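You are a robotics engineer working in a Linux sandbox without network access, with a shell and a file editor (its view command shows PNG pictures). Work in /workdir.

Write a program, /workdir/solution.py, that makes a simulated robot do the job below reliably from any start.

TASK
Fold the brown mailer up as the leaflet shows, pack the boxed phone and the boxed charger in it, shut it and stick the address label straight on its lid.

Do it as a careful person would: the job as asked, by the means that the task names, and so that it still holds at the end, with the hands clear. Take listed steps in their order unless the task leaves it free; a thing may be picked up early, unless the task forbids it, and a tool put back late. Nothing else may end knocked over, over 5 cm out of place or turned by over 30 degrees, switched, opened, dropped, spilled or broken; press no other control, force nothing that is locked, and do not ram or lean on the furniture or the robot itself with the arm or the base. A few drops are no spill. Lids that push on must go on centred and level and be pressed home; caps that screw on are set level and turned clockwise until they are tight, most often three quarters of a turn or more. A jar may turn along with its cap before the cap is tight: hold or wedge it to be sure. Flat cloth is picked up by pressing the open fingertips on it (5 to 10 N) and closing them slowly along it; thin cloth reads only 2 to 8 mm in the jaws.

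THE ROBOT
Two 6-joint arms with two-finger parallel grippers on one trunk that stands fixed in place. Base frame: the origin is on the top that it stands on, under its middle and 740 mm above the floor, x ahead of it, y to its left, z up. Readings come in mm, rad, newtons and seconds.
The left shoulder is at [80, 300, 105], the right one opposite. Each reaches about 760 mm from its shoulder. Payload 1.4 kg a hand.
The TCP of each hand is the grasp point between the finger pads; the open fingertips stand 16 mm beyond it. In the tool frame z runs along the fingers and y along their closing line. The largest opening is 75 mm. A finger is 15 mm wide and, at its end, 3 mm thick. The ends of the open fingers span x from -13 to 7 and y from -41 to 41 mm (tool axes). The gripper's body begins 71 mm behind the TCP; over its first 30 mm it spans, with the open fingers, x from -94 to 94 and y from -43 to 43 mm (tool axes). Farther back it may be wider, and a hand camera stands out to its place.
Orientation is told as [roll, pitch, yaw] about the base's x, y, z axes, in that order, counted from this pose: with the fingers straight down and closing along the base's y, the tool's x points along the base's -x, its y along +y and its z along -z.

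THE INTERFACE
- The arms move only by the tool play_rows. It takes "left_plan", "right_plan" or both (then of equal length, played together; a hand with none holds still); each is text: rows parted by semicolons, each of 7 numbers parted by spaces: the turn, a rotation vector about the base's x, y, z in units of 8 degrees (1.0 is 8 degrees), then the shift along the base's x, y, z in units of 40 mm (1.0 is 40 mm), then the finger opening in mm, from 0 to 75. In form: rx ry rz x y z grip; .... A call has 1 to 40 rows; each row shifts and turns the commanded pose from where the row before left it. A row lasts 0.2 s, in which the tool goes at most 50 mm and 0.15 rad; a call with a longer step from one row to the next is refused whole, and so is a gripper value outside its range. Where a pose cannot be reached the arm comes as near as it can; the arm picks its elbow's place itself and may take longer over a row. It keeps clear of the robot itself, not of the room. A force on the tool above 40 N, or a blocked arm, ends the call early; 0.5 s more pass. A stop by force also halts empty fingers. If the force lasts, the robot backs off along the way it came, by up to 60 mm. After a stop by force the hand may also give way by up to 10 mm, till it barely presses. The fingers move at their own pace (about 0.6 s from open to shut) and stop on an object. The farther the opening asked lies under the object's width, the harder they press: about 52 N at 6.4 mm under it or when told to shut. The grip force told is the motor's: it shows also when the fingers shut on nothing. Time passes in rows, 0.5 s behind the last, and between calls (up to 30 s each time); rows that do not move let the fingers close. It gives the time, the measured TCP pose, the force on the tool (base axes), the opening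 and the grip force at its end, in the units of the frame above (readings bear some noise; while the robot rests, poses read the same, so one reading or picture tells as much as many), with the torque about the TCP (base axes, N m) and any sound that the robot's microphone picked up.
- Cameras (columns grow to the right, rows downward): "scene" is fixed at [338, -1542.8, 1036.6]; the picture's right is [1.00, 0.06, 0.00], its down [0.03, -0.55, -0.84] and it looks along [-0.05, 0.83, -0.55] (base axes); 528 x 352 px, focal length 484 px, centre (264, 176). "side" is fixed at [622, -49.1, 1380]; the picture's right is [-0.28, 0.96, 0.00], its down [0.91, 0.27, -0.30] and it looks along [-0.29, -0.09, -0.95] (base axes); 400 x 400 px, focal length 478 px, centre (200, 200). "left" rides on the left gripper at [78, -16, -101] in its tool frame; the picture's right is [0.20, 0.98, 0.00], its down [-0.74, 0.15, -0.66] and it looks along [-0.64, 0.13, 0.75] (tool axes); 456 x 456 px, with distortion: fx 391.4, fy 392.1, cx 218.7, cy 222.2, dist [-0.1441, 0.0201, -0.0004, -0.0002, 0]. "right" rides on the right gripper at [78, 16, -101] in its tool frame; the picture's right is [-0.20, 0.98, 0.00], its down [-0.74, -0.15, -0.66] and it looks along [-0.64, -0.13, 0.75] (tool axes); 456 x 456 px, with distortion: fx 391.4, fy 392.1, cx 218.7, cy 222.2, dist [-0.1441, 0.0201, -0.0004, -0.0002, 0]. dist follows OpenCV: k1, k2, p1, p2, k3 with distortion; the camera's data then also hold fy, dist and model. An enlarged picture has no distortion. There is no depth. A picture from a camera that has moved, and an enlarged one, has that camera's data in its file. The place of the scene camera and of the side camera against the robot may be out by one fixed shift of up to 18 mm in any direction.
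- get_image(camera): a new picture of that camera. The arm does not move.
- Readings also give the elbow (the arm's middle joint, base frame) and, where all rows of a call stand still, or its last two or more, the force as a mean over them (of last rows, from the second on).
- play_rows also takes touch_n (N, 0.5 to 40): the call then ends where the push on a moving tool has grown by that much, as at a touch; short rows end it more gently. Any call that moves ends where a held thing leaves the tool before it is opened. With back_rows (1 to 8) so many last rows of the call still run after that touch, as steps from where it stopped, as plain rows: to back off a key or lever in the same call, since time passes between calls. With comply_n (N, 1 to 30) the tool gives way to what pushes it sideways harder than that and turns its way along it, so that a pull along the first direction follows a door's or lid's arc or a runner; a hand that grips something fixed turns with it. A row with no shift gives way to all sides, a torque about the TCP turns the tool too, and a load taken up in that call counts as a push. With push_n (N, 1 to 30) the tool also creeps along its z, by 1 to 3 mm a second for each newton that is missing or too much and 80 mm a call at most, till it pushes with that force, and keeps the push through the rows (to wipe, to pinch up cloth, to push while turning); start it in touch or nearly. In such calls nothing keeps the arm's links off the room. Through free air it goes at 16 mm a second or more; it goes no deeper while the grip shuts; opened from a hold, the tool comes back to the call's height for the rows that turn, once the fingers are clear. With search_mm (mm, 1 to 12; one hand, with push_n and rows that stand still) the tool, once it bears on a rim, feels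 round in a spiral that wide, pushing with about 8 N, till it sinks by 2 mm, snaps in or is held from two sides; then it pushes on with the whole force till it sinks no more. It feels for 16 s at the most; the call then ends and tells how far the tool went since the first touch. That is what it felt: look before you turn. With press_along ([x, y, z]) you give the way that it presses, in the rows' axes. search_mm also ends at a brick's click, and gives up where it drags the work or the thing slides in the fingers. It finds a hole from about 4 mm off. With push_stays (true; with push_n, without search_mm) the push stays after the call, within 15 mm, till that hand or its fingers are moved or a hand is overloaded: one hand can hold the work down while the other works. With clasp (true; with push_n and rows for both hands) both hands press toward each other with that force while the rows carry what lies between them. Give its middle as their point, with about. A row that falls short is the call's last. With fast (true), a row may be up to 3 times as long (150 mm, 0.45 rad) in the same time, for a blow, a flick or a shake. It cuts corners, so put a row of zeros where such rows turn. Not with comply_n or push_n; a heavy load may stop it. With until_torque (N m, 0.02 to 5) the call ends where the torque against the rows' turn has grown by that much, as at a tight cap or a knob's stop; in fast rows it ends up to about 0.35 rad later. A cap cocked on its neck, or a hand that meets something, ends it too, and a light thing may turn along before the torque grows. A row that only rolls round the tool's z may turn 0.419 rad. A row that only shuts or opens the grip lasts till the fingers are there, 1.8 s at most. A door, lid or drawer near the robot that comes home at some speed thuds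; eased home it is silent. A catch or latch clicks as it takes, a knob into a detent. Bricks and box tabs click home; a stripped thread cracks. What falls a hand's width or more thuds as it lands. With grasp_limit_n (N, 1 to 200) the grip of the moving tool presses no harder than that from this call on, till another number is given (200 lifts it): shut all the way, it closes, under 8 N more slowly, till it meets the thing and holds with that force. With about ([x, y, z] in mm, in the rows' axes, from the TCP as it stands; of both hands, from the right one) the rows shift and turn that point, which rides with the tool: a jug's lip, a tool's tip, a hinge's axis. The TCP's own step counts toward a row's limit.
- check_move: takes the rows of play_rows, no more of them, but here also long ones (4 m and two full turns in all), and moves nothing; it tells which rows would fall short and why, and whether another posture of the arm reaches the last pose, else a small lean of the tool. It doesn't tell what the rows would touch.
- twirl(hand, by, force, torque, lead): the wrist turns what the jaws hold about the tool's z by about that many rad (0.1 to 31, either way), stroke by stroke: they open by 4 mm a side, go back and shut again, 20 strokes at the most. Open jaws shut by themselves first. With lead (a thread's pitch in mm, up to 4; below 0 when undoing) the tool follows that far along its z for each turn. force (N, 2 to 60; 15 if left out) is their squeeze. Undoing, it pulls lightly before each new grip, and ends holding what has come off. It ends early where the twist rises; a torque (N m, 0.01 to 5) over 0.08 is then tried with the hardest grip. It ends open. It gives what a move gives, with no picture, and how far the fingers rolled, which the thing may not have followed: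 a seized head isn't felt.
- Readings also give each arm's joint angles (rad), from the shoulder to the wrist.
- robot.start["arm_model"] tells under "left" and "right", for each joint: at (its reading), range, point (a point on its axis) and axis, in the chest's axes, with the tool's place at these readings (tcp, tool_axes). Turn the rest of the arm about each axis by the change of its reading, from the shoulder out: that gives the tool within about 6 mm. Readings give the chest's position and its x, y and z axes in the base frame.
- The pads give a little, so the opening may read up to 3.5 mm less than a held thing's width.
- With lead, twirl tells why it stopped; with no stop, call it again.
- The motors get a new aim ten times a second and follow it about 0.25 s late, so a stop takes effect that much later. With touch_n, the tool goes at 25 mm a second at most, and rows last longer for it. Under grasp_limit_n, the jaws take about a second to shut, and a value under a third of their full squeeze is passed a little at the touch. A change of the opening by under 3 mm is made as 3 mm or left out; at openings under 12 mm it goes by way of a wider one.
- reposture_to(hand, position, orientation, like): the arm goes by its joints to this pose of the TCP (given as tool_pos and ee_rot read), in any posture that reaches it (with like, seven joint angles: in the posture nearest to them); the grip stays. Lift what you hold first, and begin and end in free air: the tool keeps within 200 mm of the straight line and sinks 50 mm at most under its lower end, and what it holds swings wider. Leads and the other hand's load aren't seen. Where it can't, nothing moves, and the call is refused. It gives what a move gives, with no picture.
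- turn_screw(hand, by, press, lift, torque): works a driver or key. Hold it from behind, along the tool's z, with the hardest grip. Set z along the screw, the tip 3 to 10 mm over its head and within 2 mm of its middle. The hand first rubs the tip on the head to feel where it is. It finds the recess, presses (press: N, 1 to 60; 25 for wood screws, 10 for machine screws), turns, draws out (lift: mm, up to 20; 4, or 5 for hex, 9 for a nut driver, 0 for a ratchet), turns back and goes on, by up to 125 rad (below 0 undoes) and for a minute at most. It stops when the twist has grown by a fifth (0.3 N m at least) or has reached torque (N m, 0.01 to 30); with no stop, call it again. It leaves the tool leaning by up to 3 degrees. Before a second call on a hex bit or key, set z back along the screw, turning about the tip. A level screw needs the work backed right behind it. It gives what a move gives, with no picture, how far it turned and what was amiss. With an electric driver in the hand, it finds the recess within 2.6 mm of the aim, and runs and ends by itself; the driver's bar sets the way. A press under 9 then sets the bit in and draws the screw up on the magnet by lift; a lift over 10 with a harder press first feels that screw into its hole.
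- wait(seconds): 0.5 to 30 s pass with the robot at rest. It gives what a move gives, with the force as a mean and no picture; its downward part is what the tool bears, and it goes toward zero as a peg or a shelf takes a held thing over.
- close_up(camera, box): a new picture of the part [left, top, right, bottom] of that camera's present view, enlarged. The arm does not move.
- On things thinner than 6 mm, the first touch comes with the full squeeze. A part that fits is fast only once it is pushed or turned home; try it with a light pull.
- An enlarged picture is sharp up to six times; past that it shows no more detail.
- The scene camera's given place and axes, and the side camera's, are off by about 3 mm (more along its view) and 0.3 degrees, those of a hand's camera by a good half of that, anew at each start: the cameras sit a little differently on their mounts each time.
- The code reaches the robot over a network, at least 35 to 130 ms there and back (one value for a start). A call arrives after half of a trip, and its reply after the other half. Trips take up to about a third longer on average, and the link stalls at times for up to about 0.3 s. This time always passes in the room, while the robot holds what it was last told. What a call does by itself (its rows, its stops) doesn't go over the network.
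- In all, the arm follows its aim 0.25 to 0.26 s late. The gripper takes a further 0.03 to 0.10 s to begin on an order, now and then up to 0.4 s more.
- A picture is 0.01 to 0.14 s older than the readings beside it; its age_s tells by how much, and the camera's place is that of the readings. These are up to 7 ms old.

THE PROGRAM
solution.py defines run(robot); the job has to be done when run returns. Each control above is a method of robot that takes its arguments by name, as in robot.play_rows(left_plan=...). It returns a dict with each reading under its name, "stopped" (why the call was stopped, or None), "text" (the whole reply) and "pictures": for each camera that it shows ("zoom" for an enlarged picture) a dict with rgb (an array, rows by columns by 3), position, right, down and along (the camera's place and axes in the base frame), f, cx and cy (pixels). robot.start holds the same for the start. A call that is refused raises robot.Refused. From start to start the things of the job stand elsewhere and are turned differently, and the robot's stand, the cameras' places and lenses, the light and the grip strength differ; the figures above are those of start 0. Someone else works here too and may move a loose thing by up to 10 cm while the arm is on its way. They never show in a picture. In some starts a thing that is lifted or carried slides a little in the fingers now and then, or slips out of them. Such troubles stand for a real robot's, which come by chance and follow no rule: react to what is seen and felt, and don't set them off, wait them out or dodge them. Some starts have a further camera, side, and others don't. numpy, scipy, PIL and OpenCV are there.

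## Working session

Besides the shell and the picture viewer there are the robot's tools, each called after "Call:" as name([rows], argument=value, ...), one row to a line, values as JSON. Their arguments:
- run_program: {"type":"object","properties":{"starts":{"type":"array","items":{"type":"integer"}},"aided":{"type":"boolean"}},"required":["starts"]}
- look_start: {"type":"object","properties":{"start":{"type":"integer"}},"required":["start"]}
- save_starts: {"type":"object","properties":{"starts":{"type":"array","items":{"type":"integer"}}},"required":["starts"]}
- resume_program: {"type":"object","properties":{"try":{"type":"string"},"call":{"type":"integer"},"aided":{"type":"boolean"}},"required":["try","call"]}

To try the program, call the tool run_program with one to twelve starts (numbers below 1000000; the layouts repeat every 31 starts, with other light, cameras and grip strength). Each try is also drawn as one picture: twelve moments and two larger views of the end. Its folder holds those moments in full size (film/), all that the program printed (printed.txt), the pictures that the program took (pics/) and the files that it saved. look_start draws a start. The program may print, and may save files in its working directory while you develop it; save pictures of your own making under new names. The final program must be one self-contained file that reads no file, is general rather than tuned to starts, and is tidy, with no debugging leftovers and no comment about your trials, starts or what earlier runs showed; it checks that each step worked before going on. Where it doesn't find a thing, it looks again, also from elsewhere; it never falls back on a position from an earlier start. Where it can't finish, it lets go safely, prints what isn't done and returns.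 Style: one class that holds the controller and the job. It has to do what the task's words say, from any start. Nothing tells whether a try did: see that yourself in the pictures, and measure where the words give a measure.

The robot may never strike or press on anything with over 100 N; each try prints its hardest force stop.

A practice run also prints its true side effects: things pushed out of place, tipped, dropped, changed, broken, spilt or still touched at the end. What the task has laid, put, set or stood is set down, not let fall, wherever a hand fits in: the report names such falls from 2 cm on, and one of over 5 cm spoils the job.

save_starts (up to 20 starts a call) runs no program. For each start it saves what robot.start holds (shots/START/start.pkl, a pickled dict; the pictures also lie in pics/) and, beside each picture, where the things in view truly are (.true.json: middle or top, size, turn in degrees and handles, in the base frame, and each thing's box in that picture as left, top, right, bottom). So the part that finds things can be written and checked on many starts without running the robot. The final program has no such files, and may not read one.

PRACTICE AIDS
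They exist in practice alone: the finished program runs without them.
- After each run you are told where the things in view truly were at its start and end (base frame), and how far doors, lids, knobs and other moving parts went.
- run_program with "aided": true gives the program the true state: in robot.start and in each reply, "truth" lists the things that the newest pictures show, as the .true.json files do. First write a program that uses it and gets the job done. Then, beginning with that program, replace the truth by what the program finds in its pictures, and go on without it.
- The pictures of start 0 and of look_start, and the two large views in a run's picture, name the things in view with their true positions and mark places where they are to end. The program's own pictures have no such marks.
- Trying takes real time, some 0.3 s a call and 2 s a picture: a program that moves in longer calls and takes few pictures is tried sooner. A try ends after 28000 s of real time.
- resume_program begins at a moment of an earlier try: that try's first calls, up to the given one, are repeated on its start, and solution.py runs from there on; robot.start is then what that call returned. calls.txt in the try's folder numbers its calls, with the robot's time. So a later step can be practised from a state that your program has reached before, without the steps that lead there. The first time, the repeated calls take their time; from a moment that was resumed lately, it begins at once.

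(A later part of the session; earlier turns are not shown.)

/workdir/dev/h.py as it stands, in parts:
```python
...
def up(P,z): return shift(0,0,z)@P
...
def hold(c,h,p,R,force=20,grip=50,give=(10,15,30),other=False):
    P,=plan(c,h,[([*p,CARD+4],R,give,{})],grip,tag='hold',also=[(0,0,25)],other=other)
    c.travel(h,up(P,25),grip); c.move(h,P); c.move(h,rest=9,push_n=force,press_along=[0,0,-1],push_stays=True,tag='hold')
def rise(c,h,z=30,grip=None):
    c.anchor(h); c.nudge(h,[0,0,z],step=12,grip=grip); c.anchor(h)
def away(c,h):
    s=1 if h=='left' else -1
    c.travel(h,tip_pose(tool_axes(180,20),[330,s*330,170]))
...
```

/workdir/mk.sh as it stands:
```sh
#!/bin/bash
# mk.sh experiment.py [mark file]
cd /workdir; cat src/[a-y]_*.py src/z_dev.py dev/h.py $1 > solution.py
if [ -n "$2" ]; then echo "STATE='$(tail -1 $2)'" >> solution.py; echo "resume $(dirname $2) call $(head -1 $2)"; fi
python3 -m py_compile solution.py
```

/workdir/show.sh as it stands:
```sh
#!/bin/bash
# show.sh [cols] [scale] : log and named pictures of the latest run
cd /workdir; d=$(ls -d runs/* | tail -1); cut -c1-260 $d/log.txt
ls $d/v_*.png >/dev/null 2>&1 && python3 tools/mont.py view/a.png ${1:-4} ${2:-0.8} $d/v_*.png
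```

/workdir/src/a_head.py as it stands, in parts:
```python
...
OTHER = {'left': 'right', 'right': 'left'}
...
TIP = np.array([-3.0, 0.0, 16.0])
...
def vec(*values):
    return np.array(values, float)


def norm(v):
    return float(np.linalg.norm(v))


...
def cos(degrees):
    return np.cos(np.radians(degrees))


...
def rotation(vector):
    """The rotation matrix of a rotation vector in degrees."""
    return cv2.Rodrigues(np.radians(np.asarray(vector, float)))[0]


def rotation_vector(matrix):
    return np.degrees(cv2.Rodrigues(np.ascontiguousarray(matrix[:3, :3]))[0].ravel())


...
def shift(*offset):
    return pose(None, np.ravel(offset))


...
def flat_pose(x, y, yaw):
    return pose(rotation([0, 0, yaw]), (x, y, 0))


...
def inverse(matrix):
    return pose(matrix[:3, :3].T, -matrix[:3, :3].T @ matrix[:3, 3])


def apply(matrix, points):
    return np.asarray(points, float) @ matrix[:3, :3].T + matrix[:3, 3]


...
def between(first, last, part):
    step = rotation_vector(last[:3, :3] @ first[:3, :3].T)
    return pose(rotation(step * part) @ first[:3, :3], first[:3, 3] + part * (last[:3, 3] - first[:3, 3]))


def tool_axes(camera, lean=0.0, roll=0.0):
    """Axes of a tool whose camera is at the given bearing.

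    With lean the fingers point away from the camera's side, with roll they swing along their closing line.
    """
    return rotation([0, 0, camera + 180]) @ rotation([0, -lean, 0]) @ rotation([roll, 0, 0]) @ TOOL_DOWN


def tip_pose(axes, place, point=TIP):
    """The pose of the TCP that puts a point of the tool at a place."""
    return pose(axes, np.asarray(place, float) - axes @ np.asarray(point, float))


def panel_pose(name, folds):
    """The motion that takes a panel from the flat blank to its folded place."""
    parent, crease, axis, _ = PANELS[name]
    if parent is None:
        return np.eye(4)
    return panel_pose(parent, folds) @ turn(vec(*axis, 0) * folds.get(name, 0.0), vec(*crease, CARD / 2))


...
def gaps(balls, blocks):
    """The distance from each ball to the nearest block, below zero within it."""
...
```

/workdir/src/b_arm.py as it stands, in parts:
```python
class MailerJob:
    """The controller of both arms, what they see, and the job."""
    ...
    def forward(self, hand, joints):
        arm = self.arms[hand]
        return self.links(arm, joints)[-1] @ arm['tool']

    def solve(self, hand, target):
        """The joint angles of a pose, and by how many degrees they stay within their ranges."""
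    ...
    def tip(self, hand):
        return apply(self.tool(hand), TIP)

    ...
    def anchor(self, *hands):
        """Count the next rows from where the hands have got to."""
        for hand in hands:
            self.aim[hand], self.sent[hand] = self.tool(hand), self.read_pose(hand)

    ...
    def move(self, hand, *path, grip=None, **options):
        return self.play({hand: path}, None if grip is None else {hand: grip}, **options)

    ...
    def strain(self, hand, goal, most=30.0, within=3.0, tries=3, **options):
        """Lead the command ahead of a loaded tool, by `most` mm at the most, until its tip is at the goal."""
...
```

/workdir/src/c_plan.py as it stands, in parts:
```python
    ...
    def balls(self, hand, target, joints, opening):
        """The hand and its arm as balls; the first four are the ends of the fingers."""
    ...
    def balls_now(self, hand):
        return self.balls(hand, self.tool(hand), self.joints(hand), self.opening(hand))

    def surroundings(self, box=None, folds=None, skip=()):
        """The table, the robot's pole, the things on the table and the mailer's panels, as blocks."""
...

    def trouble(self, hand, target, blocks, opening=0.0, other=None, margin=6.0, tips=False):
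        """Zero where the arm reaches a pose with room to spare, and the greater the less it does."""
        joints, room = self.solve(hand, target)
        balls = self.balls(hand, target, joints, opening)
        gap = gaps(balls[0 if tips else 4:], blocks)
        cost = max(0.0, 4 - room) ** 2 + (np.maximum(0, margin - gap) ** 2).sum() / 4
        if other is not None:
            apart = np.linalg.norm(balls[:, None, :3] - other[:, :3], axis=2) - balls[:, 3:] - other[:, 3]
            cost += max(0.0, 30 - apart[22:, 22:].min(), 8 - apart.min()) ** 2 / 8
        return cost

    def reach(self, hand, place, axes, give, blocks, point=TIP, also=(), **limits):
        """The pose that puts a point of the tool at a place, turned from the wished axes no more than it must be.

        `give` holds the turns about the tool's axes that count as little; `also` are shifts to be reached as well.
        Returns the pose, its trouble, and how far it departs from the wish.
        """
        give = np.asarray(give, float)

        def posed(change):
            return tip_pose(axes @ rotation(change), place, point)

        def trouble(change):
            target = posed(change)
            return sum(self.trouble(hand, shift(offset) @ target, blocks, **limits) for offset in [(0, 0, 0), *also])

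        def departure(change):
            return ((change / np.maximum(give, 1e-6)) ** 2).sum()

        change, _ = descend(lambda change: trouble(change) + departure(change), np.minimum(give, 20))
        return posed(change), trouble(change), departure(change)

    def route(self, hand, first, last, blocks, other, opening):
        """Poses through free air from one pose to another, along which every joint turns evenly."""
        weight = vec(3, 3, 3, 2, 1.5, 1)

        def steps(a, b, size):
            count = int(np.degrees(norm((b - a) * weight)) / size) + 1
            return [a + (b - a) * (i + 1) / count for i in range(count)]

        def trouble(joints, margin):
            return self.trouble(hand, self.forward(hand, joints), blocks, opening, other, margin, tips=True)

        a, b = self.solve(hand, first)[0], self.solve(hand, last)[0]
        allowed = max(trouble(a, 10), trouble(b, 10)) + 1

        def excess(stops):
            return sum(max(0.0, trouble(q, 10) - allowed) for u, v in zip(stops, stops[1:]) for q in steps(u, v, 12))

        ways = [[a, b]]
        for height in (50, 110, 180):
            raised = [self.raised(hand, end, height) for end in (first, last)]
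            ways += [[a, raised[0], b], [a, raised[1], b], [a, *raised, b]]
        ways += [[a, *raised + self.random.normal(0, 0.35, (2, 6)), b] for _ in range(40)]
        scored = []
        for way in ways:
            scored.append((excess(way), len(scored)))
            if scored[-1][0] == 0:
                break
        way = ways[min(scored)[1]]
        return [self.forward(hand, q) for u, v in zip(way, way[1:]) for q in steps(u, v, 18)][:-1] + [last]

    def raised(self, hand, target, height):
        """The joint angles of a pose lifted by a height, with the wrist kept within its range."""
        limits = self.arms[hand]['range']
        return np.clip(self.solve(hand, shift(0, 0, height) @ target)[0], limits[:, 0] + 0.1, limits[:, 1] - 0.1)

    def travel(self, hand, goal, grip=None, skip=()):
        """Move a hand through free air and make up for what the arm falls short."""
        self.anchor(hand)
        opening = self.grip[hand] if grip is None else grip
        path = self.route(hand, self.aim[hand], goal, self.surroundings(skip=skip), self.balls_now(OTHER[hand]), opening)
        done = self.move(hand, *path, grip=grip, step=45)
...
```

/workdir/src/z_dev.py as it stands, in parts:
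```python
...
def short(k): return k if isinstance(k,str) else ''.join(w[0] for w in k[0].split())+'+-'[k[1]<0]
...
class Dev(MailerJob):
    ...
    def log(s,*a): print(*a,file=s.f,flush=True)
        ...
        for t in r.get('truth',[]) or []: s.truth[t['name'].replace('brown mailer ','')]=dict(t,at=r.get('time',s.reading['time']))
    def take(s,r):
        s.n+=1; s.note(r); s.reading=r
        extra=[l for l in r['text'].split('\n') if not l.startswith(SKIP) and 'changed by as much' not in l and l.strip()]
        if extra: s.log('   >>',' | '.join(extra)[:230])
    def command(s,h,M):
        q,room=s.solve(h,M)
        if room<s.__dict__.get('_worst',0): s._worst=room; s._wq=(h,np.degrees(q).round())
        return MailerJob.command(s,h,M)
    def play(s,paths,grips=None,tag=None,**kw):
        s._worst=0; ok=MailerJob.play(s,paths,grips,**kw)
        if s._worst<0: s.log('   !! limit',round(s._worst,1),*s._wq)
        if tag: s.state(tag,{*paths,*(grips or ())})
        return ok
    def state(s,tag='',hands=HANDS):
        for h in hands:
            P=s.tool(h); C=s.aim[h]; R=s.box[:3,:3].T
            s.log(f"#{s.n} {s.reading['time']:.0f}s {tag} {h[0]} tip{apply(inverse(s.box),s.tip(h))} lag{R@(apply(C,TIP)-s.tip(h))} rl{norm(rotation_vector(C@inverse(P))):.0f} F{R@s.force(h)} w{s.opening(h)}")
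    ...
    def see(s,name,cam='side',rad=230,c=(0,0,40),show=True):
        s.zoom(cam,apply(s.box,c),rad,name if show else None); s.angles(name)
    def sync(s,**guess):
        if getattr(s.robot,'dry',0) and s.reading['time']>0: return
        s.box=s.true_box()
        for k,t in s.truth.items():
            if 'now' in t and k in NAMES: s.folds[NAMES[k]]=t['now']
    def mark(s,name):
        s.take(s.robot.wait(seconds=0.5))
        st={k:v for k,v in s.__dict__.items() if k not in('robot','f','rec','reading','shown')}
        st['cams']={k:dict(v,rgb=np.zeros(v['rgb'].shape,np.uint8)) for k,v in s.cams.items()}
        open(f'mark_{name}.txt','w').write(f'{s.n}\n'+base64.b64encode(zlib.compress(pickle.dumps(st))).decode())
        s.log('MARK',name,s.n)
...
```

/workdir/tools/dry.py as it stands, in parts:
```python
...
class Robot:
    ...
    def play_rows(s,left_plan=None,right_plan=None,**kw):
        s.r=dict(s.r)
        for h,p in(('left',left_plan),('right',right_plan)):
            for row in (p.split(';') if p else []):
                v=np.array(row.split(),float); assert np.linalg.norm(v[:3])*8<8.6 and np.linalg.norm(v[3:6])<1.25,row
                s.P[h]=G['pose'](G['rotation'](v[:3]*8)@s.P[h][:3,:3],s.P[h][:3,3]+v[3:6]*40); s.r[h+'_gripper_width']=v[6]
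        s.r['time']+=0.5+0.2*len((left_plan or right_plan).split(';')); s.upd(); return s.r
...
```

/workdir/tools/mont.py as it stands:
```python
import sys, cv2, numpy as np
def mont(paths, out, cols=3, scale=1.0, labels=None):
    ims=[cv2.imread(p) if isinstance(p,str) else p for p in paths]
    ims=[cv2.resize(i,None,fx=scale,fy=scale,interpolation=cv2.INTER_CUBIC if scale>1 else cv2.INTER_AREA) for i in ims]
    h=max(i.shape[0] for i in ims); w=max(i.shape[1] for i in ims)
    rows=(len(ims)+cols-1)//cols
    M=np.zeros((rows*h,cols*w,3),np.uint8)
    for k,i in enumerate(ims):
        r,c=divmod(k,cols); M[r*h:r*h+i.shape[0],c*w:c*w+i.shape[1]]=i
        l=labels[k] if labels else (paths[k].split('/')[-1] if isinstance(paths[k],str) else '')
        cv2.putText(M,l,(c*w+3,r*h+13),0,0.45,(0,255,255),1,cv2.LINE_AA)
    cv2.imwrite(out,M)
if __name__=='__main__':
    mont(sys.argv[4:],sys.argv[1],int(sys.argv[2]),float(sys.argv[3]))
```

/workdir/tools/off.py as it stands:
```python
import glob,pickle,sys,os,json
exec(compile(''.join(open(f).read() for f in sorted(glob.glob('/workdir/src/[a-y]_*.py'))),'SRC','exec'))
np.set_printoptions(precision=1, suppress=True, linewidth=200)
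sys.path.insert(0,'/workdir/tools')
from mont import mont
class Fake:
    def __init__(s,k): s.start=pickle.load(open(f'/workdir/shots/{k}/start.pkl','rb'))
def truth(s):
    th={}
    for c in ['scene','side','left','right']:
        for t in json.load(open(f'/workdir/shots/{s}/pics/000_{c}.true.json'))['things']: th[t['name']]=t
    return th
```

Call:
resume_program(try="runs/023_start13", call=83, aided=true)

```text
start 13: the program ran to its end; ended at 232 s after 37 calls; force stops 0; side effects: none; picture: runs/024_start13/film.png
truly, at the start (base frame, mm): brown mailer middle [262.0, 17.0, 2.0], turned 92.0 degrees; boxed phone middle [286.0, -343.0, 9.0], turned -174.0 degrees; brown mailer inside top [258.0, 16.0, 3.0], turned 92.0 degrees; boxed charger middle [173.0, -410.0, 10.0], turned 87.0 degrees; address label middle [367.0, 341.0, 75.0], turned 83.0 degrees; label feeder middle [330.0, 346.0, 38.0], turned 83.0 degrees; brown mailer right front ear middle [354.0, 155.0, 2.0], turned to -0.0 degrees (shut 90.0, open 0.0); brown mailer right inner wall middle [254.0, 226.0, 2.0], turned to 0.0 degrees (shut 90.0, open 0.0); brown mailer left inner wall middle [270.0, -193.0, 2.0], turned to 0.0 degrees (shut 90.0, open 0.0); brown mailer right wall top middle [255.0, 191.0, 2.0], turned to 0.0 degrees (shut 90.0, open 0.0); brown mailer left front ear middle [364.0, -115.0, 2.0], turned to -0.0 degrees (shut 90.0, open 0.0); brown mailer left wall top middle [268.0, -158.0, 2.0], turned to 0.0 degrees (shut 90.0, open 0.0); brown mailer right outer wall middle [257.0, 156.0, 2.0], turned to 0.0 degrees (shut 90.0, open 0.0); brown mailer left outer wall middle [267.0, -123.0, 2.0], turned to 0.0 degrees (shut 90.0, open 0.0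); brown mailer front wall middle [360.0, 20.0, 2.0], turned to 0.0 degrees (shut 90.0, open 0.0); brown mailer right back ear middle [160.0, 148.0, 2.0], turned to 0.0 degrees (shut 90.0, open 0.0)
truly, at the end (base frame, mm): brown mailer middle [328.0, 101.0, 2.0], turned -170.0 degrees; boxed phone middle [286.0, -343.0, 9.0], turned -174.0 degrees; brown mailer inside top [328.0, 97.0, 3.0], turned -170.0 degrees; boxed charger middle [173.0, -410.0, 10.0], turned 87.0 degrees; address label middle [367.0, 341.0, 75.0], turned 83.0 degrees; brown mailer front wall middle [316.0, 170.0, 33.0], turned to 83.3 degrees (shut 90.0, open 0.0); brown mailer back wall middle [340.0, 28.0, 32.0], turned to 75.9 degrees (shut 90.0, open 0.0); brown mailer lid middle [349.0, -20.0, 113.0], turned to -25.0 degrees (shut 90.0, open 0.0); brown mailer right front ear middle [183.0, 149.0, 31.0], turned to -3.9 degrees (shut 90.0, open 0.0); brown mailer right outer wall middle [190.0, 77.0, 2.0], turned to 0.0 degrees (shut 90.0, open 0.0); brown mailer left lid wing middle [468.0, 0.0, 115.0], turned to 1.1 degrees (shut 90.0, open 0.0); brown mailer tuck flap middle [359.0, -78.0, 185.0], turned to -1.4 degrees (shut 90.0, open 0.0); brown mailer left front ear middle [448.0, 195.0, 31.0], turned to -3.9 degrees (shut 90.0, open 0.0); brown mailer right back ear middle [207.0, 5.0, 31.0], turned to -1.0 degrees (shut 90.0, open 0.0); brown mailer left outer wall middle [466.0, 125.0, 1.0], turned to -0.1 degrees (shut 90.0, open 0.0); brown mailer right wall top middle [155.0, 71.0, 2.0], turned to -0.0 degrees (shut 90.0, open 0.0)
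truly, parts that move: brown mailer right front ear turns from 90 (shut) to 0 (open) degrees: -0 at the start, -4.1 to -0 on the way, -3.9 at the end; brown mailer right inner wall turns from 90 (shut) to 0 (open) degrees: 0 at the start, 0 to 0 on the way, -0 at the end; brown mailer left inner wall turns from 90 (shut) to 0 (open) degrees: 0 at the start, 0 to 0 on the way, 0 at the end; brown mailer right wall top turns from 90 (shut) to 0 (open) degrees: 0 at the start, 0 to 0 on the way, -0 at the end; brown mailer left front ear turns from 90 (shut) to 0 (open) degrees: -0 at the start, -4.1 to -0 on the way, -3.9 at the end; brown mailer left wall top turns from 90 (shut) to 0 (open) degrees: 0 at the start, 0 to 0 on the way, -0 at the end; brown mailer right outer wall turns from 90 (shut) to 0 (open) degrees: 0 at the start, 0 to 0.2 on the way, 0 at the end; brown mailer left outer wall turns from 90 (shut) to 0 (open) degrees: 0 at the start, -0.1 to 0.1 on the way, -0.1 at the end
```

```bash
cd /workdir && ./show.sh 4 0.8
```

```text
  plan hold l 0/1.1
#87 113s hold l tip[30.3 10.8  2.2] lag[-0.3 -0.8  4.8] rl1 F[ 3.8  0.7 18.8] w0.0
  plan  r 0/0.0 0/0.0 0/0.0 0/0.0 0/0.0 0/0.0 0/0.0 0/0.0
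   >> the right forearm leant on something, up to 4 N
#89 118s in r tip[-27.4 -37.8  34.4] lag[ 6.4 -2.2 -2.5] rl1 F[-10.4   4.2   4.2] w0.0
  T#90 in [327. 102.   2.] 100 0 back=134 front=83 fe-=-4? w-=1 lid=-41 fe+=-4 flap=-1?
  T#92 off [327. 102.   2.] 100 0 back=63 front=83 fe-=-4 w-=1 lid=-16 fe+=-4 flap=-1
  T#94 off+10 [327. 101.   1.] 100 0 back=63 front=83 fe-=-4 w-=1 lid=-16 fe+=-4 flap=-1
#95 136s in r tip[-28.3 -37.5  33.1] lag[ 7.2 -2.5 -1.2] rl1 F[-11.8   4.4   4.5] w0.0
  T#96 in [327. 101.   1.] 100 0 back=134 front=83 fe-=-4? w-=1 lid=-42 fe+=-4 flap=-1?
  T#98 in [327. 102.   1.] 100 0 back=134 front=83 fe-=-4? w-=1 lid=-42 fe+=-4 flap=-1?
  T#100 off [327. 102.   1.] 100 0 back=73 front=83 fe-=-4 w-=1 lid=-18 fe+=-4 flap=-1
  T#102 off+10 [327. 101.   1.] 100 0 back=73 front=83 fe-=-4 w-=1 lid=-18 fe+=-4 flap=-1
#103 174s in r tip[-24.3 -37.5  32.5] lag[ 8.2 -2.5 -6.9] rl1 F[-11.4   3.4   8.7] w0.0
  T#104 in [327. 101.   1.] 100 0 back=138 front=83 be-=-5 fe-=-4 w-=1 lid=-46 be+=-5 fe+=-4 flap=-1?
  T#106 off [327. 101.   1.] 100 0 back=73 front=83 fe-=-4 w-=1 lid=-19 fe+=-4 flap=-2
  T#108 off+10 [327. 101.   1.] 99 0 back=73 front=83 fe-=-4 w-=1 lid=-19 fe+=-4 flap=-2
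#109 193s in r tip[-24.8 -36.7  30.7] lag[ 8.7 -3.3 -5.1] rl1 F[-12.8   2.3   9.5] w0.0
  T#110 in [327. 101.   1.] 100 0 back=139 front=83 be-=-7 fe-=-4 w-=1 lid=-47 be+=-7 fe+=-4 flap=-2?
  T#112 in [328. 102.   1.] 100 0 back=140 front=83 be-=-10 fe-=-4 w-=1 lid=-49 be+=-10 fe+=-4 flap=-2?
  T#114 off [328. 102.   1.] 100 0 back=76 front=83 fe-=-4 w-=1 lid=-25 fe+=-4 flap=-1
  T#116 off+10 [328. 101.   1.] 100 0 back=76 front=83 fe-=-4 w-=1 lid=-25 fe+=-4 flap=-1
  T#119 end [328. 101.   2.] 100 0 back=76 front=83 fe-=-4 w-=1 lid=-25 fe+=-4 flap=-1
MARK back 120
```

```bash
cd /workdir && python3 - <<'E'
s=open('src/b_arm.py').read()
a=s.index('    def play('); b=s.index('    def take(')
new='''    def play(self, hand, path, grip=None, step=25.0, rest=0, **options):
        """Take a hand through its poses, with one opening or one for each. Returns whether all rows ran."""
        path = list(path) or [self.aim[hand]]
        grips = np.broadcast_to(self.grip[hand] if grip is None else grip, len(path))
        rows = [(self.aim[hand], self.grip[hand] if np.ndim(grip) else grips[0])]
        for target, opening in zip(path, grips):
            last, was = rows[-1]
            count = max(norm((target - last)[:3, 3]) / step, norm(rotation_vector(target @ inverse(last))) / min(7, step))
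            count = max(1, int(np.ceil(count - 1e-6)))
            rows += [(between(last, target, part), was + part * (opening - was))
                     for part in np.arange(1, count + 1) / count]
        rows = rows[1:] + rows[-1:] * rest
        for first in range(0, len(rows), 40):
            plan = ';'.join(self.row(hand, *row) for row in rows[first:first + 40])
            self.take(self.robot.play_rows(**{hand + '_plan': plan}, **options))
            if self.reading['stopped'] or 'out of reach' in self.reading['text']:
                self.anchor(hand)
                return False
        return True

    def row(self, hand, target, opening):
        last = self.sent[hand]
        if not np.allclose(target, self.aim[hand], atol=1e-6):
            self.sent[hand] = self.command(hand, target)
        self.aim[hand], self.grip[hand] = target, opening
        numbers = [*rotation_vector(self.sent[hand] @ inverse(last)) / 8, *(self.sent[hand] - last)[:3, 3] / 40]
        return ' '.join(f'{number:.5f}' for number in numbers) + f' {opening:.1f}'

'''
s=s[:a]+new+s[b:]
s=s.replace("""        return self.play({hand: path}, None if grip is None else {hand: grip}, **options)""","""        return self.play(hand, path, grip, **options)""")
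open('src/b_arm.py','w').write(s)
s=open('src/z_dev.py').read()
s=s.replace("""    def play(s,paths,grips=None,tag=None,**kw):
        s._worst=0; ok=MailerJob.play(s,paths,grips,**kw)""","""    def play(s,h,path,grip=None,tag=None,**kw):
        s._worst=0; ok=MailerJob.play(s,h,path,grip,**kw)""").replace("s.state(tag,{*paths,*(grips or ())})","s.state(tag,[h])")
open('src/z_dev.py','w').write(s)
E
cat >> dev/h.py <<'E'
def carry2(c,h,goal,Y,side,lean,depth=28):
    a=c.folds['front']; G=tip_pose(tool_axes(90*side,lean),[66.4+(63-depth)*cos(a),Y,64.5-depth])
    c.log('  carry trouble',[round(c.trouble(h,between(c.box,goal,t)@G,c.surroundings(between(c.box,goal,t),skip=['front']),0,c.balls_now(OTHER[h]))) for t in(0,.5,1)])
    P=c.box@G; c.travel(h,up(P,45),40); c.move(h,P,step=10); c.move(h,grip=0)
    c.move(h,up(P,7),step=5); c.move(h,*[up(between(c.box,goal,t)@G,7) for t in(.25,.5,.75,1)],step=10); c.move(h,goal@G,step=4); c.box=goal
    c.move(h,grip=30); rise(c,h,50)
def side_axes(s,phi,lean): return rotation([-s*phi,0,0])@tool_axes(0,lean)
def ear(c,h,s,f,last=145,phi=40,lean=20,show=True):
    n=('front ear' if f>0 else 'back ear',s); g=(10,15,20)
    at=lambda e,r=42,hh=38,off=4:apply(panel_pose(n,{**c.folds,n:e}),[f*(66.4+hh),s*(104.8+r),-off])
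    R=side_axes(s,phi,lean)
    W=plan(c,h,[(at(0,60,70,30),R,g,{}),(at(0,off=28),R,g,{})]+[(at(e),R,g,{n:e}) for e in np.linspace(0,last,7)]+[(at(last-70,50,75),R,g,{n:85})],skip=[n],tag=short(n))
    c.travel(h,W[0],0); c.move(h,*W[1:9],step=8,tag='ear'); c.strain(h,W[8],most=15,within=2); c.state('ear',[h]); c.see('ear',rad=170,show=show)
    c.move(h,W[7],W[6],W[9],step=10); c.see('ear off',rad=170,show=False); c.sync()
E
cat > dev/x5.py <<'E'
def exp(c):
    away(c,'left'); carry2(c,'right',flat_pose(303,-60,160),60,1,28); c.see('S3',rad=330); c.sync()
    hold(c,'right',(0,45),side_axes(1,25,10),20,0)
    ear(c,'left',-1,1); ear(c,'left',-1,-1); c.see('ears',rad=170); c.mark('ears')
E
./mk.sh dev/x5.py runs/024_start13/mark_back.txt && python3 tools/dry.py 13
```

```text
resume runs/024_start13 call 120
  carry trouble [0, 0, 0]
  plan hold r 0/0.0
  plan fe- l 0/0.0 0/0.0 0/0.0 0/0.0 0/0.0 0/0.0 0/0.0 0/0.0 0/0.0 0/0.0
  plan be- l 0/0.0 0/0.0 0/0.0 0/0.0 0/0.0 0/0.0 0/0.0 0/0.0 0/0.0 0/0.0
```

Call:
resume_program(try="runs/024_start13", call=120, aided=true)

```text
start 13: the program ran to its end; ended at 294 s after 32 calls; force stops 0; side effects: none; picture: runs/025_start13/film.png
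truly, at the start (base frame, mm): brown mailer middle [262.0, 17.0, 2.0], turned 92.0 degrees; boxed phone middle [286.0, -343.0, 9.0], turned -174.0 degrees; brown mailer inside top [258.0, 16.0, 3.0], turned 92.0 degrees; boxed charger middle [173.0, -410.0, 10.0], turned 87.0 degrees; address label middle [367.0, 341.0, 75.0], turned 83.0 degrees; label feeder middle [330.0, 346.0, 38.0], turned 83.0 degrees; brown mailer right front ear middle [354.0, 155.0, 2.0], turned to -0.0 degrees (shut 90.0, open 0.0); brown mailer right inner wall middle [254.0, 226.0, 2.0], turned to 0.0 degrees (shut 90.0, open 0.0); brown mailer left inner wall middle [270.0, -193.0, 2.0], turned to 0.0 degrees (shut 90.0, open 0.0); brown mailer right wall top middle [255.0, 191.0, 2.0], turned to 0.0 degrees (shut 90.0, open 0.0); brown mailer left front ear middle [364.0, -115.0, 2.0], turned to -0.0 degrees (shut 90.0, open 0.0); brown mailer left wall top middle [268.0, -158.0, 2.0], turned to 0.0 degrees (shut 90.0, open 0.0); brown mailer right outer wall middle [257.0, 156.0, 2.0], turned to 0.0 degrees (shut 90.0, open 0.0); brown mailer left outer wall middle [267.0, -123.0, 2.0], turned to 0.0 degrees (shut 90.0, open 0.0); brown mailer front wall middle [360.0, 20.0, 2.0], turned to 0.0 degrees (shut 90.0, open 0.0); brown mailer right back ear middle [160.0, 148.0, 2.0], turned to 0.0 degrees (shut 90.0, open 0.0)
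truly, at the end (base frame, mm): brown mailer middle [274.0, 208.0, 2.0], turned 172.0 degrees; boxed phone middle [286.0, -343.0, 9.0], turned -174.0 degrees; boxed charger middle [173.0, -410.0, 10.0], turned 87.0 degrees; address label middle [367.0, 341.0, 75.0], turned 83.0 degrees; brown mailer left lid wing middle [372.0, 29.0, 82.0], turned to 1.1 degrees (shut 90.0, open 0.0); brown mailer left back ear middle [397.0, 105.0, 25.0], turned to -1.0 degrees (shut 90.0, open 0.0); brown mailer tuck flap middle [242.0, -35.0, 126.0], turned to 1.2 degrees (shut 90.0, open 0.0); brown mailer lid middle [253.0, 46.0, 81.0], turned to -22.9 degrees (shut 90.0, open 0.0); brown mailer left inner wall middle [482.0, 180.0, 1.0], turned to -0.1 degrees (shut 90.0, open 0.0); brown mailer left wall top middle [448.0, 185.0, 2.0], turned to -0.2 degrees (shut 90.0, open 0.0); brown mailer left outer wall middle [413.0, 190.0, 2.0], turned to -0.0 degrees (shut 90.0, open 0.0); brown mailer back wall middle [263.0, 122.0, 26.0], turned to 51.1 degrees (shut 90.0, open 0.0); brown mailer right lid wing middle [133.0, 61.0, 82.0], turned to 0.1 degrees (shut 90.0, open 0.0); brown mailer left front ear middle [417.0, 262.0, 31.0], turned to -3.8 degrees (shut 90.0, open 0.0); brown mailer right back ear middle [129.0, 140.0, 25.0], turned to -1.0 degrees (shut 90.0, open 0.0); brown mailer front wall middle [284.0, 278.0, 33.0], turned to 82.4 degrees (shut 90.0, open 0.0)
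truly, parts that move: brown mailer right front ear turns from 90 (shut) to 0 (open) degrees: -0 at the start, -4.1 to -0 on the way, -2 at the end; brown mailer right inner wall turns from 90 (shut) to 0 (open) degrees: 0 at the start, 0 to 0 on the way, 0 at the end; brown mailer left inner wall turns from 90 (shut) to 0 (open) degrees: 0 at the start, -0.1 to 0 on the way, -0.1 at the end; brown mailer right wall top turns from 90 (shut) to 0 (open) degrees: 0 at the start, 0 to 0 on the way, -0 at the end; brown mailer left front ear turns from 90 (shut) to 0 (open) degrees: -0 at the start, -4 to -0 on the way, -3.8 at the end; brown mailer left wall top turns from 90 (shut) to 0 (open) degrees: 0 at the start, -0.2 to 0 on the way, -0.2 at the end; brown mailer right outer wall turns from 90 (shut) to 0 (open) degrees: 0 at the start, 0 to 0.1 on the way, 0 at the end; brown mailer left outer wall turns from 90 (shut) to 0 (open) degrees: 0 at the start, -0.1 to 0.2 on the way, -0 at the end
```

```bash
cd /workdir && ./show.sh 4 1
```

```text
  carry trouble [0, 0, 0]
  T#131 S3 [259. 219.   2.] 82 0 back=77 front=84 fe-=-4 w-=1 lid=-21 be+=-1? fe+=-2
  plan hold r 0/0.0
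#134 260s hold r tip[ 1.5 43.8  0.1] lag[-1.5  1.2  6.9] rl0 F[-0.5  9.8 19.4] w0.0
  plan fe- l 0/0.0 0/0.0 0/0.0 0/0.0 0/0.0 0/0.0 0/0.0 0/0.0 0/0.0 0/0.0
#137 269s ear l tip[ 37.5 -71.8  47.5] lag[ 4.7 -1.7 -5. ] rl2 F[-3.6 -2.2  3. ] w0.0
#139 271s ear l tip[ 41.6 -72.4  41.9] lag[ 9.8 -5.  -8.1] rl3 F[-3.5 -0.   3.3] w0.0
  T#140 ear [274. 204.  18.] 82 14 back=39 front=82 fe-=-4? w-=1 lid=-16 be+=-1 fe+=-2? flap=4
  T#142 ear off [274. 205.  18.] 82 14 back=48 front=82 fe-=-4 w-=1 lid=-23 be+=-1 fe+=-2? flap=1
  plan be- l 0/0.0 0/0.0 0/0.0 0/0.0 0/0.0 0/0.0 0/0.0 0/0.0 0/0.0 0/0.0
#146 290s ear l tip[-103.3  -76.6   27.5] lag[-1.1  3.   2.6] rl0 F[ 3.9 -0.6 -0.1] w0.0
#147 291s ear l tip[-105.8  -73.1   30.7] lag[0.3 2.6 2. ] rl0 F[ 3.4 -1.1 -0.8] w0.0
  T#148 ear [274. 208.   2.] 82 0 back=51 front=82 fe-=-4 w-=1 lid=-23 fe+=-2? flap=1
  T#150 ear off [274. 208.   2.] 82 0 back=51 front=82 fe-=-4 w-=1 lid=-23 fe+=-2? flap=1
  T#151 ears [274. 208.   2.] 82 0 back=51 front=82 fe-=-4 w-=1 lid=-23 fe+=-2? flap=1
MARK ears 152
```

View /workdir/view/a.png

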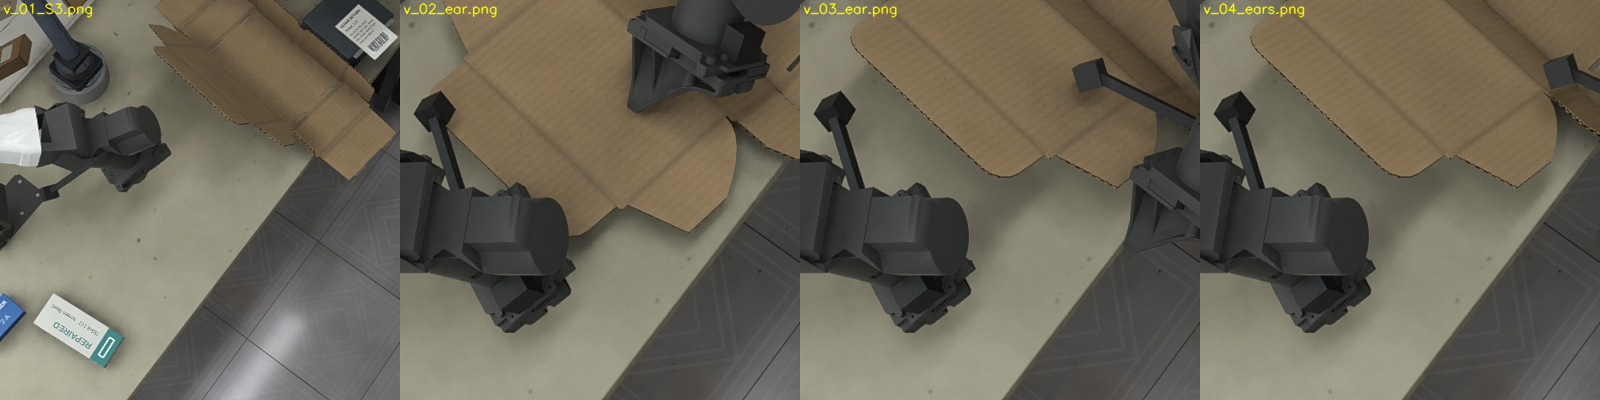

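```bash
cd /workdir && cat > /tmp/t.py <<'E'
exec(open('/workdir/tools/off.py').read())
import zlib,base64,time
j=MailerJob(Fake(13)); st=pickle.loads(zlib.decompress(base64.b64decode(open('runs/024_start13/mark_back.txt').read().split()[1]))); j.__dict__.update(st)
a=j.folds['front']; G=tip_pose(tool_axes(90,28),[66.4+(63-28)*cos(a),60,64.5-28]); P=shift(0,0,45)@j.box@G
B=j.surroundings(); t=time.time(); path=j.route('right',j.aim['right'],P,B,np.array([[0,900,0,1.]]*60),40); print(time.time()-t)
for T in [j.aim['right']]+path:
    q,_=j.solve('right',T); g=gaps(j.balls('right',T,q,40),B); print(apply(T,TIP),np.degrees(q).round(),g.min().round(),g.argmin())
E
python3 /tmp/t.py; tail -22 runs/025_start13/calls.txt | cut -c1-150 | head -5; sed -n 121,131p runs/025_start13/calls.txt | cut -c1-200
```

```text
0.09242081642150879
[401.  -94.9  30. ] [ 9. 39. 90. 53. 34. -2.] 7.0 1
[404.4 -94.4  56.8] [ 9. 37. 86. 59. 34. -2.] 34.0 1
[405.6 -94.2  84.2] [ 9. 36. 82. 64. 34. -2.] 61.0 1
[404.5 -94.4 112. ] [ 9. 34. 78. 70. 34. -2.] 89.0 1
[401.  -94.9 140. ] [ 9. 33. 74. 75. 34. -2.] 117.0 1
[392.5 -76.  128.6] [13. 34. 72. 75. 40.  2.] 107.0 1
[384.1 -57.8 118. ] [18. 34. 70. 75. 46.  7.] 99.0 1
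[375.7 -40.1 108.2] [22. 35. 68. 75. 51. 11.] 91.0 1
[367.2 -22.7  99.3] [27. 36. 67. 74. 57. 15.] 84.0 1
[358.8  -5.4  91.5] [31. 37. 65. 74. 63. 20.] 78.0 1
[350.2  11.9  84.8] [36. 38. 63. 74. 69. 24.] 74.0 1
[341.3  29.4  79.4] [40. 39. 61. 74. 74. 28.] 70.0 1
[332.   47.1  75.2] [45. 40. 60. 73. 80. 33.] 67.0 1
[322.   65.2  72.4] [49. 41. 58. 73. 86. 37.] 66.0 1
[311.2  83.5  71. ] [54. 42. 56. 73. 92. 42.] 61.0 0
[299.3 102.2  71.2] [58. 42. 54. 73. 97. 46.] 41.0 0
[286.1 121.1  73. ] [ 63.  43.  53.  72. 103.  50.] 21.0 0
[271.3 140.1  76.4] [ 68.  44.  51.  72. 109.  55.] 10.0 0
[254.7 158.9  81.5] [ 72.  45.  49.  72. 114.  59.] 22.0 0
131 252.5 s close_up
132 256.7 s play_rows
133 257.7 s play_rows
134 260.2 s play_rows
135 262.6 s play_rows
121 234.0 s play_rows
122 234.8 s play_rows
123 239.1 s play_rows
124 240.7 s play_rows
125 241.8 s play_rows
126 242.8 s play_rows
127 249.0 s play_rows
128 249.9 s play_rows
129 250.9 s play_rows
130 252.5 s play_rows
131 252.5 s close_up
```

```bash
cd /workdir && cat >> /tmp/t.py <<'E'
print(j.folds); print(B[0][:,:3,3].round(), B[1].round())
E
python3 /tmp/t.py | tail -52 | head -30
```

```text
[299.3 102.2  71.2] [58. 42. 54. 73. 97. 46.] 41.0 0
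[286.1 121.1  73. ] [ 63.  43.  53.  72. 103.  50.] 21.0 0
[271.3 140.1  76.4] [ 68.  44.  51.  72. 109.  55.] 10.0 0
[254.7 158.9  81.5] [ 72.  45.  49.  72. 114.  59.] 22.0 0
{'front': 83.5, 'back': 0.0, 'lid': -0.0, 'flap': 0.0, ('front ear', 1): -4.1, ('back ear', 1): 0.0, ('wing', 1): 0.0, ('outer', 1): 0.0, ('rim', 1): -0.0, ('inner', 1): -0.0, ('front ear', -1): -4.1, ('back ear', -1): 0.0, ('wing', -1): 0.0, ('outer', -1): 0.1, ('rim', -1): 0.0, ('inner', -1): 0.0}
[[ -51.    0.  -30.]
 [   0.    0.  450.]
 [-280.    0.  250.]
 [ 500.  760.  450.]
 [ 330.  346.   38.]
 [ 286. -343.    9.]
 [ 173. -410.   10.]
 [ 326.  100.    2.]
 [ 314.  169.   33.]
 [ 343.    4.    2.]
 [ 360.  -91.    2.]
 [ 376. -183.    2.]
 [ 180.  148.   33.]
 [ 209.  -20.    2.]
 [ 240. -123.    2.]
 [ 188.   76.    2.]
 [ 154.   70.    2.]
 [ 121.   64.    2.]
 [ 447.  195.   33.]
 [ 477.   27.    2.]
 [ 483.  -80.    2.]
 [ 464.  124.    2.]
 [ 498.  130.    2.]
 [ 531.  136.    2.]] [[ 449. 1500.   30.]
 [  50.   50.  450.]
```

```bash
cd /workdir && python3 - <<'E'
s=open('src/z_dev.py').read()
s=s.replace("if getattr(s.robot,'dry',0) and s.reading['time']>0: return","if 'dry' in vars(type(s.robot)) and s.n>0: return")
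s=s.replace("    def mark(s,name):","""    def route(s,h,*a,**k):
        path=MailerJob.route(s,h,*a,**k)
        if path is None: s.log('   !! no route',h)
        return path
    def mark(s,name):""")
open('src/z_dev.py','w').write(s)
s=open('src/c_plan.py').read()
a=s.index('    def trouble('); b=s.index('    def reach(')
s=s[:a]+'''    def clearances(self, hand, target, joints, blocks, opening, other):
        """How far each ball of an arm is from the blocks, and how far the arm is from the other one."""
        balls = self.balls(hand, target, joints, opening)
        if other is None:
            return gaps(balls, blocks), np.inf
        apart = np.linalg.norm(balls[:, None, :3] - other[:, :3], axis=2) - balls[:, 3:] - other[:, 3]
        return gaps(balls, blocks), min(apart[22:, 22:].min() - 22, apart.min())

    def trouble(self, hand, target, blocks, opening=0.0, other=None, margin=6.0):
        """Zero where the arm reaches a pose with room to spare, and the greater the less it does."""
        joints, room = self.solve(hand, target)
        gap, apart = self.clearances(hand, target, joints, blocks, opening, other)
        return max(0.0, 4 - room) ** 2 + (np.maximum(0, margin - gap[4:]) ** 2).sum() / 4 + max(0.0, 8 - apart) ** 2 / 8

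'''+s[b:]
a=s.index('    def route(')
s=s[:a]+'''    def route(self, hand, first, last, blocks, other, opening):
        """Poses through free air from one pose to another, along which every joint turns evenly; None if none."""
        weight, limits = np.degrees(vec(7, 7, 6, 4, 3.5, 2)), self.arms[hand]['range']
        ends = [np.clip(self.solve(hand, end)[0], *limits.T) for end in (first, last)]

        def steps(a, b, size):
            count = int(norm((b - a) * weight) / size) + 1
            return [a + (b - a) * (i + 1) / count for i in range(count)]

        def clearance(joints):
            gap, apart = self.clearances(hand, self.forward(hand, joints), joints, blocks, opening, other)
            return min(gap.min(), apart + 8)

        def free(a, b, margin):
            between_them = steps(a, b, 18)
            return all(clearance(q) >= min(margin, *(gap - 2 + 0.1 * norm((q - end) * weight)
                                                     for gap, end in zip(end_gaps, ends)))
                       for q in between_them[::-4] + between_them)

        def sample():
            raised = shift(*self.random.normal(0, 60, 2), self.random.uniform(0, 220)) @ between(
                first, last, np.clip(self.random.uniform(-0.3, 1.3), 0, 1))
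            spread = self.random.normal(0, self.random.choice([0.1, 0.3, 0.6]), 6)
            return np.clip(self.solve(hand, raised)[0] + spread, limits[:, 0] + 0.07, limits[:, 1] - 0.07)

        def search(margin, tries):
            if free(*ends, margin):
                return ends
            trees = [[[end]] for end in ends]
            for _ in range(tries):
                joints, reached = sample(), []
                for tree in trees:
                    way = min(tree, key=lambda way: norm((way[-1] - joints) * weight))
                    for stop in (joints, steps(way[-1], joints, 120)[0]):
                        if free(way[-1], stop, margin):
                            tree.append(way + [stop])
                            reached += [tree[-1]] * (stop is joints)
                            break
                if len(reached) == 2:
                    return shorten(reached[0] + reached[1][-2::-1], margin)
            return None

        def shorten(way, margin):
            for _ in range(3):
                way = way[:1] + [q for a, b in zip(way, way[1:]) for q in steps(a, b, 90)]
                short, k = way[:1], 0
                while k < len(way) - 1:
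                    k = next(n for n in range(len(way) - 1, k, -1) if n == k + 1 or free(way[k], way[n], margin))
                    short.append(way[k])
                way = short[::-1]
            return way[::-1]

        end_gaps = [clearance(end) for end in ends]
        way = search(24, 150) or search(12, 300) or search(4, 400)
        return way and [self.forward(hand, q) for a, b in zip(way, way[1:]) for q in steps(a, b, 42)][:-1] + [last]

    def travel(self, hand, goal, grip=None, skip=()):
        """Move a hand through free air and make up for what the arm falls short."""
        self.anchor(hand)
        opening = self.grip[hand] if grip is None else grip
        path = self.route(hand, self.aim[hand], goal, self.surroundings(skip=skip), self.balls_now(OTHER[hand]), opening)
        done = bool(path) and self.move(hand, *path, grip=grip, step=45)
        self.anchor(hand)
        if done and norm(self.tip(hand) - apply(goal, TIP)) > 2.5:
            done = self.move(hand, goal)
        return done
'''
open('src/c_plan.py','w').write(s)
s=open('src/a_head.py').read()
open('src/a_head.py','w').write(s)
E
sed -i "s/^def exp(c):/def exp(c):\n    c.box=flat_pose(328,101,100); c.folds.update(back=76,lid=-25)/" dev/x5.py
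sed -i "s/^a=j.folds/j.folds.update(back=76,lid=-25); a=j.folds/" /tmp/t.py; python3 /tmp/t.py | head -32; ./mk.sh dev/x5.py runs/024_start13/mark_back.txt && time python3 tools/dry.py 13
```

```text
0.40763330459594727
[401.  -94.9  30. ] [ 9. 39. 90. 53. 34. -2.] 10.0 1
[430.2 -99.1  59.9] [ 9. 36. 84. 54. 38. -1.] 51.0 1
[ 456.6 -104.5   95. ] [ 8. 32. 79. 54. 41.  1.] 54.0 16
[ 479.3 -111.2  135.1] [ 8. 29. 74. 54. 45.  2.] 42.0 8
[ 497.3 -119.1  179.7] [ 8. 26. 69. 54. 49.  4.] 39.0 2
[ 509.8 -128.4  228.3] [ 7. 23. 64. 54. 52.  5.] 61.0 0
[ 516. -139.  280.] [ 7. 20. 59. 55. 56.  6.] 102.0 0
[ 515.2 -150.8  334. ] [ 7. 17. 53. 55. 60.  8.] 130.0 38
[ 506.9 -163.7  389.2] [ 6. 13. 48. 55. 63.  9.] 124.0 38
[ 507.2 -133.2  365.7] [11. 16. 48. 56. 67. 13.] 128.0 38
[ 504.  -102.4  342. ] [16. 18. 48. 58. 71. 16.] 131.0 38
[497.3 -71.6 318.2] [20. 20. 48. 59. 74. 20.] 108.0 1
[487.2 -41.5 294.4] [25. 22. 49. 60. 78. 23.] 82.0 1
[473.9 -12.3 270.7] [30. 25. 49. 61. 82. 27.] 70.0 1
[457.5  15.4 247.3] [34. 27. 49. 62. 85. 31.] 69.0 5
[438.3  41.4 224.2] [39. 29. 49. 63. 89. 34.] 77.0 15
[416.8  65.4 201.6] [44. 31. 49. 65. 93. 38.] 87.0 1
[393.   87.2 179.6] [49. 34. 49. 66. 96. 41.] 93.0 1
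[367.6 106.5 158.3] [ 53.  36.  49.  67. 100.  45.] 99.0 1
[340.6 123.3 137.7] [ 58.  38.  49.  68. 104.  48.] 81.0 0
[312.6 137.7 118. ] [ 63.  41.  49.  69. 107.  52.] 55.0 0
[283.9 149.5  99.3] [ 67.  43.  49.  71. 111.  55.] 35.0 0
[254.7 158.9  81.5] [ 72.  45.  49.  72. 114.  59.] 22.0 0
{'front': 83.5, 'back': 76, 'lid': -25, 'flap': 0.0, ('front ear', 1): -4.1, ('back ear', 1): 0.0, ('wing', 1): 0.0, ('outer', 1): 0.0, ('rim', 1): -0.0, ('inner', 1): -0.0, ('front ear', -1): -4.1, ('back ear', -1): 0.0, ('wing', -1): 0.0, ('outer', -1): 0.1, ('rim', -1): 0.0, ('inner', -1): 0.0}
[[ -51.    0.  -30.]
 [   0.    0.  450.]
 [-280.    0.  250.]
 [ 500.  760.  450.]
 [ 330.  346.   38.]
 [ 286. -343.    9.]
 [ 173. -410.   10.]
resume runs/024_start13 call 120
  carry trouble [0, 0, 0]
  plan hold r 0/0.0
  plan fe- l 0/0.0 0/0.0 0/0.0 0/0.0 0/0.0 0/0.0 0/0.0 0/0.0 0/0.0 0/0.0
  plan be- l 0/0.0 0/0.0 0/0.0 0/0.0 0/0.0 0/0.0 0/0.0 0/0.0 0/0.0 0/0.0

real	0m1.388s
user	0m1.552s
sys	0m0.025s
```

Call:
resume_program(try="runs/024_start13", call=120, aided=true)

```text
start 13: the program ran to its end; ended at 292 s after 31 calls; force stops 0; side effects: post box is still touched; picture: runs/026_start13/film.png
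truly, at the start (base frame, mm): brown mailer middle [262.0, 17.0, 2.0], turned 92.0 degrees; boxed phone middle [286.0, -343.0, 9.0], turned -174.0 degrees; brown mailer inside top [258.0, 16.0, 3.0], turned 92.0 degrees; boxed charger middle [173.0, -410.0, 10.0], turned 87.0 degrees; address label middle [367.0, 341.0, 75.0], turned 83.0 degrees; label feeder middle [330.0, 346.0, 38.0], turned 83.0 degrees; brown mailer right front ear middle [354.0, 155.0, 2.0], turned to -0.0 degrees (shut 90.0, open 0.0); brown mailer right inner wall middle [254.0, 226.0, 2.0], turned to 0.0 degrees (shut 90.0, open 0.0); brown mailer left inner wall middle [270.0, -193.0, 2.0], turned to 0.0 degrees (shut 90.0, open 0.0); brown mailer right wall top middle [255.0, 191.0, 2.0], turned to 0.0 degrees (shut 90.0, open 0.0); brown mailer left front ear middle [364.0, -115.0, 2.0], turned to -0.0 degrees (shut 90.0, open 0.0); brown mailer left wall top middle [268.0, -158.0, 2.0], turned to 0.0 degrees (shut 90.0, open 0.0); brown mailer right outer wall middle [257.0, 156.0, 2.0], turned to 0.0 degrees (shut 90.0, open 0.0); brown mailer left outer wall middle [267.0, -123.0, 2.0], turned to 0.0 degrees (shut 90.0, open 0.0); brown mailer front wall middle [360.0, 20.0, 2.0], turned to 0.0 degrees (shut 90.0, open 0.0); brown mailer right back ear middle [160.0, 148.0, 2.0], turned to 0.0 degrees (shut 90.0, open 0.0)
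truly, at the end (base frame, mm): brown mailer middle [327.0, -46.0, 2.0], turned -118.0 degrees; boxed phone middle [286.0, -343.0, 9.0], turned -174.0 degrees; brown mailer inside top [331.0, -48.0, 3.0], turned -118.0 degrees; boxed charger middle [173.0, -410.0, 10.0], turned 87.0 degrees; address label middle [367.0, 341.0, 75.0], turned 83.0 degrees; brown mailer left back ear middle [430.0, 28.0, 42.0], turned to 73.1 degrees (shut 90.0, open 0.0); brown mailer front wall middle [265.0, -14.0, 33.0], turned to 83.5 degrees (shut 90.0, open 0.0); brown mailer right outer wall middle [262.0, -170.0, 2.0], turned to 0.4 degrees (shut 90.0, open 0.0); brown mailer back wall middle [400.0, -84.0, 29.0], turned to 60.6 degrees (shut 90.0, open 0.0); brown mailer left lid wing middle [517.0, -10.0, 96.0], turned to 1.1 degrees (shut 90.0, open 0.0); brown mailer right front ear middle [201.0, -132.0, 31.0], turned to -3.9 degrees (shut 90.0, open 0.0); brown mailer left outer wall middle [393.0, 78.0, 2.0], turned to 0.0 degrees (shut 90.0, open 0.0); brown mailer right back ear middle [337.0, -204.0, 28.0], turned to -0.9 degrees (shut 90.0, open 0.0); brown mailer left wall top middle [409.0, 109.0, 2.0], turned to 0.9 degrees (shut 90.0, open 0.0); brown mailer right wall top middle [246.0, -201.0, 2.0], turned to -0.0 degrees (shut 90.0, open 0.0); brown mailer left front ear middle [328.0, 106.0, 32.0], turned to -0.3 degrees (shut 90.0, open 0.0)
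truly, parts that move: brown mailer right front ear turns from 90 (shut) to 0 (open) degrees: -0 at the start, -3.9 to -0 on the way, -3.9 at the end; brown mailer right inner wall turns from 90 (shut) to 0 (open) degrees: 0 at the start, 0 to 0 on the way, -0 at the end; brown mailer left inner wall turns from 90 (shut) to 0 (open) degrees: 0 at the start, 0 to 0 on the way, -0 at the end; brown mailer right wall top turns from 90 (shut) to 0 (open) degrees: 0 at the start, 0 to 0 on the way, -0 at the end; brown mailer left front ear turns from 90 (shut) to 0 (open) degrees: -0 at the start, -3.9 to -0 on the way, -0.3 at the end; brown mailer left wall top turns from 90 (shut) to 0 (open) degrees: 0 at the start, 0 to 1 on the way, 0.9 at the end; brown mailer right outer wall turns from 90 (shut) to 0 (open) degrees: 0 at the start, 0 to 0.8 on the way, 0.4 at the end; brown mailer left outer wall turns from 90 (shut) to 0 (open) degrees: 0 at the start, -0.1 to 0.4 on the way, 0 at the end
```

```bash
cd /workdir && ./show.sh 4 1
```

```text
  carry trouble [0, 0, 0]
  T#131 S3 [306. -61.   2.] 159 0 back=70 front=84 fe-=-4 w-=1? lid=-25 fe+=-4 flap=-1?
  plan hold r 0/0.0
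#134 264s hold r tip[-0.8 33.2  0.5] lag[ 0.8 11.8  6.5] rl3 F[ 0.3  7.1 18. ] w0.0
  plan fe- l 0/0.0 0/0.0 0/0.0 0/0.0 0/0.0 0/0.0 0/0.0 0/0.0 0/0.0 0/0.0
#137 273s ear l tip[ 45.  -68.5  42.6] lag[-2.7 -5.1 -0.1] rl1 F[-2.9 -1.7  0.8] w0.0
#139 274s ear l tip[ 42.2 -72.2  43.2] lag[-4.3 -8.1 -2. ] rl1 F[ 4.6  2.4 -0.3] w0.0
  T#140 ear [325. -48.   2.] 153 0 back=68 front=108 w-=1? lid=-24? fe+=-4 flap=-1?
  T#142 ear off [327. -47.   2.] 152 0 back=68 front=84 w-=1? lid=-24? fe+=-4 flap=-1?
  plan be- l 0/0.0 0/0.0 0/0.0 0/0.0 0/0.0 0/0.0 0/0.0 0/0.0 0/0.0 0/0.0
#145 287s ear l tip[-51.6 -73.   45.8] lag[-2.8 -0.6  1.7] rl1 F[ 4.1 -0.5  0.6] w0.0
#146 288s ear l tip[-55.7 -73.1  48.7] lag[-1.5 -1.   0.5] rl1 F[ 4.7 -0.9  0. ] w0.0
  T#147 ear [327. -46.   2.] 152 0 back=61 front=84 be-=140 w-=1 lid=-24 fe+=-4 flap=-1?
  T#149 ear off [327. -46.   2.] 152 0 back=61 front=84 be-=73 w-=1 lid=-24? fe+=-4 flap=-1?
  T#150 ears [327. -46.   2.] 152 0 back=61 front=84 be-=73 w-=1 lid=-24? fe+=-4 flap=-1?
MARK ears 151
```

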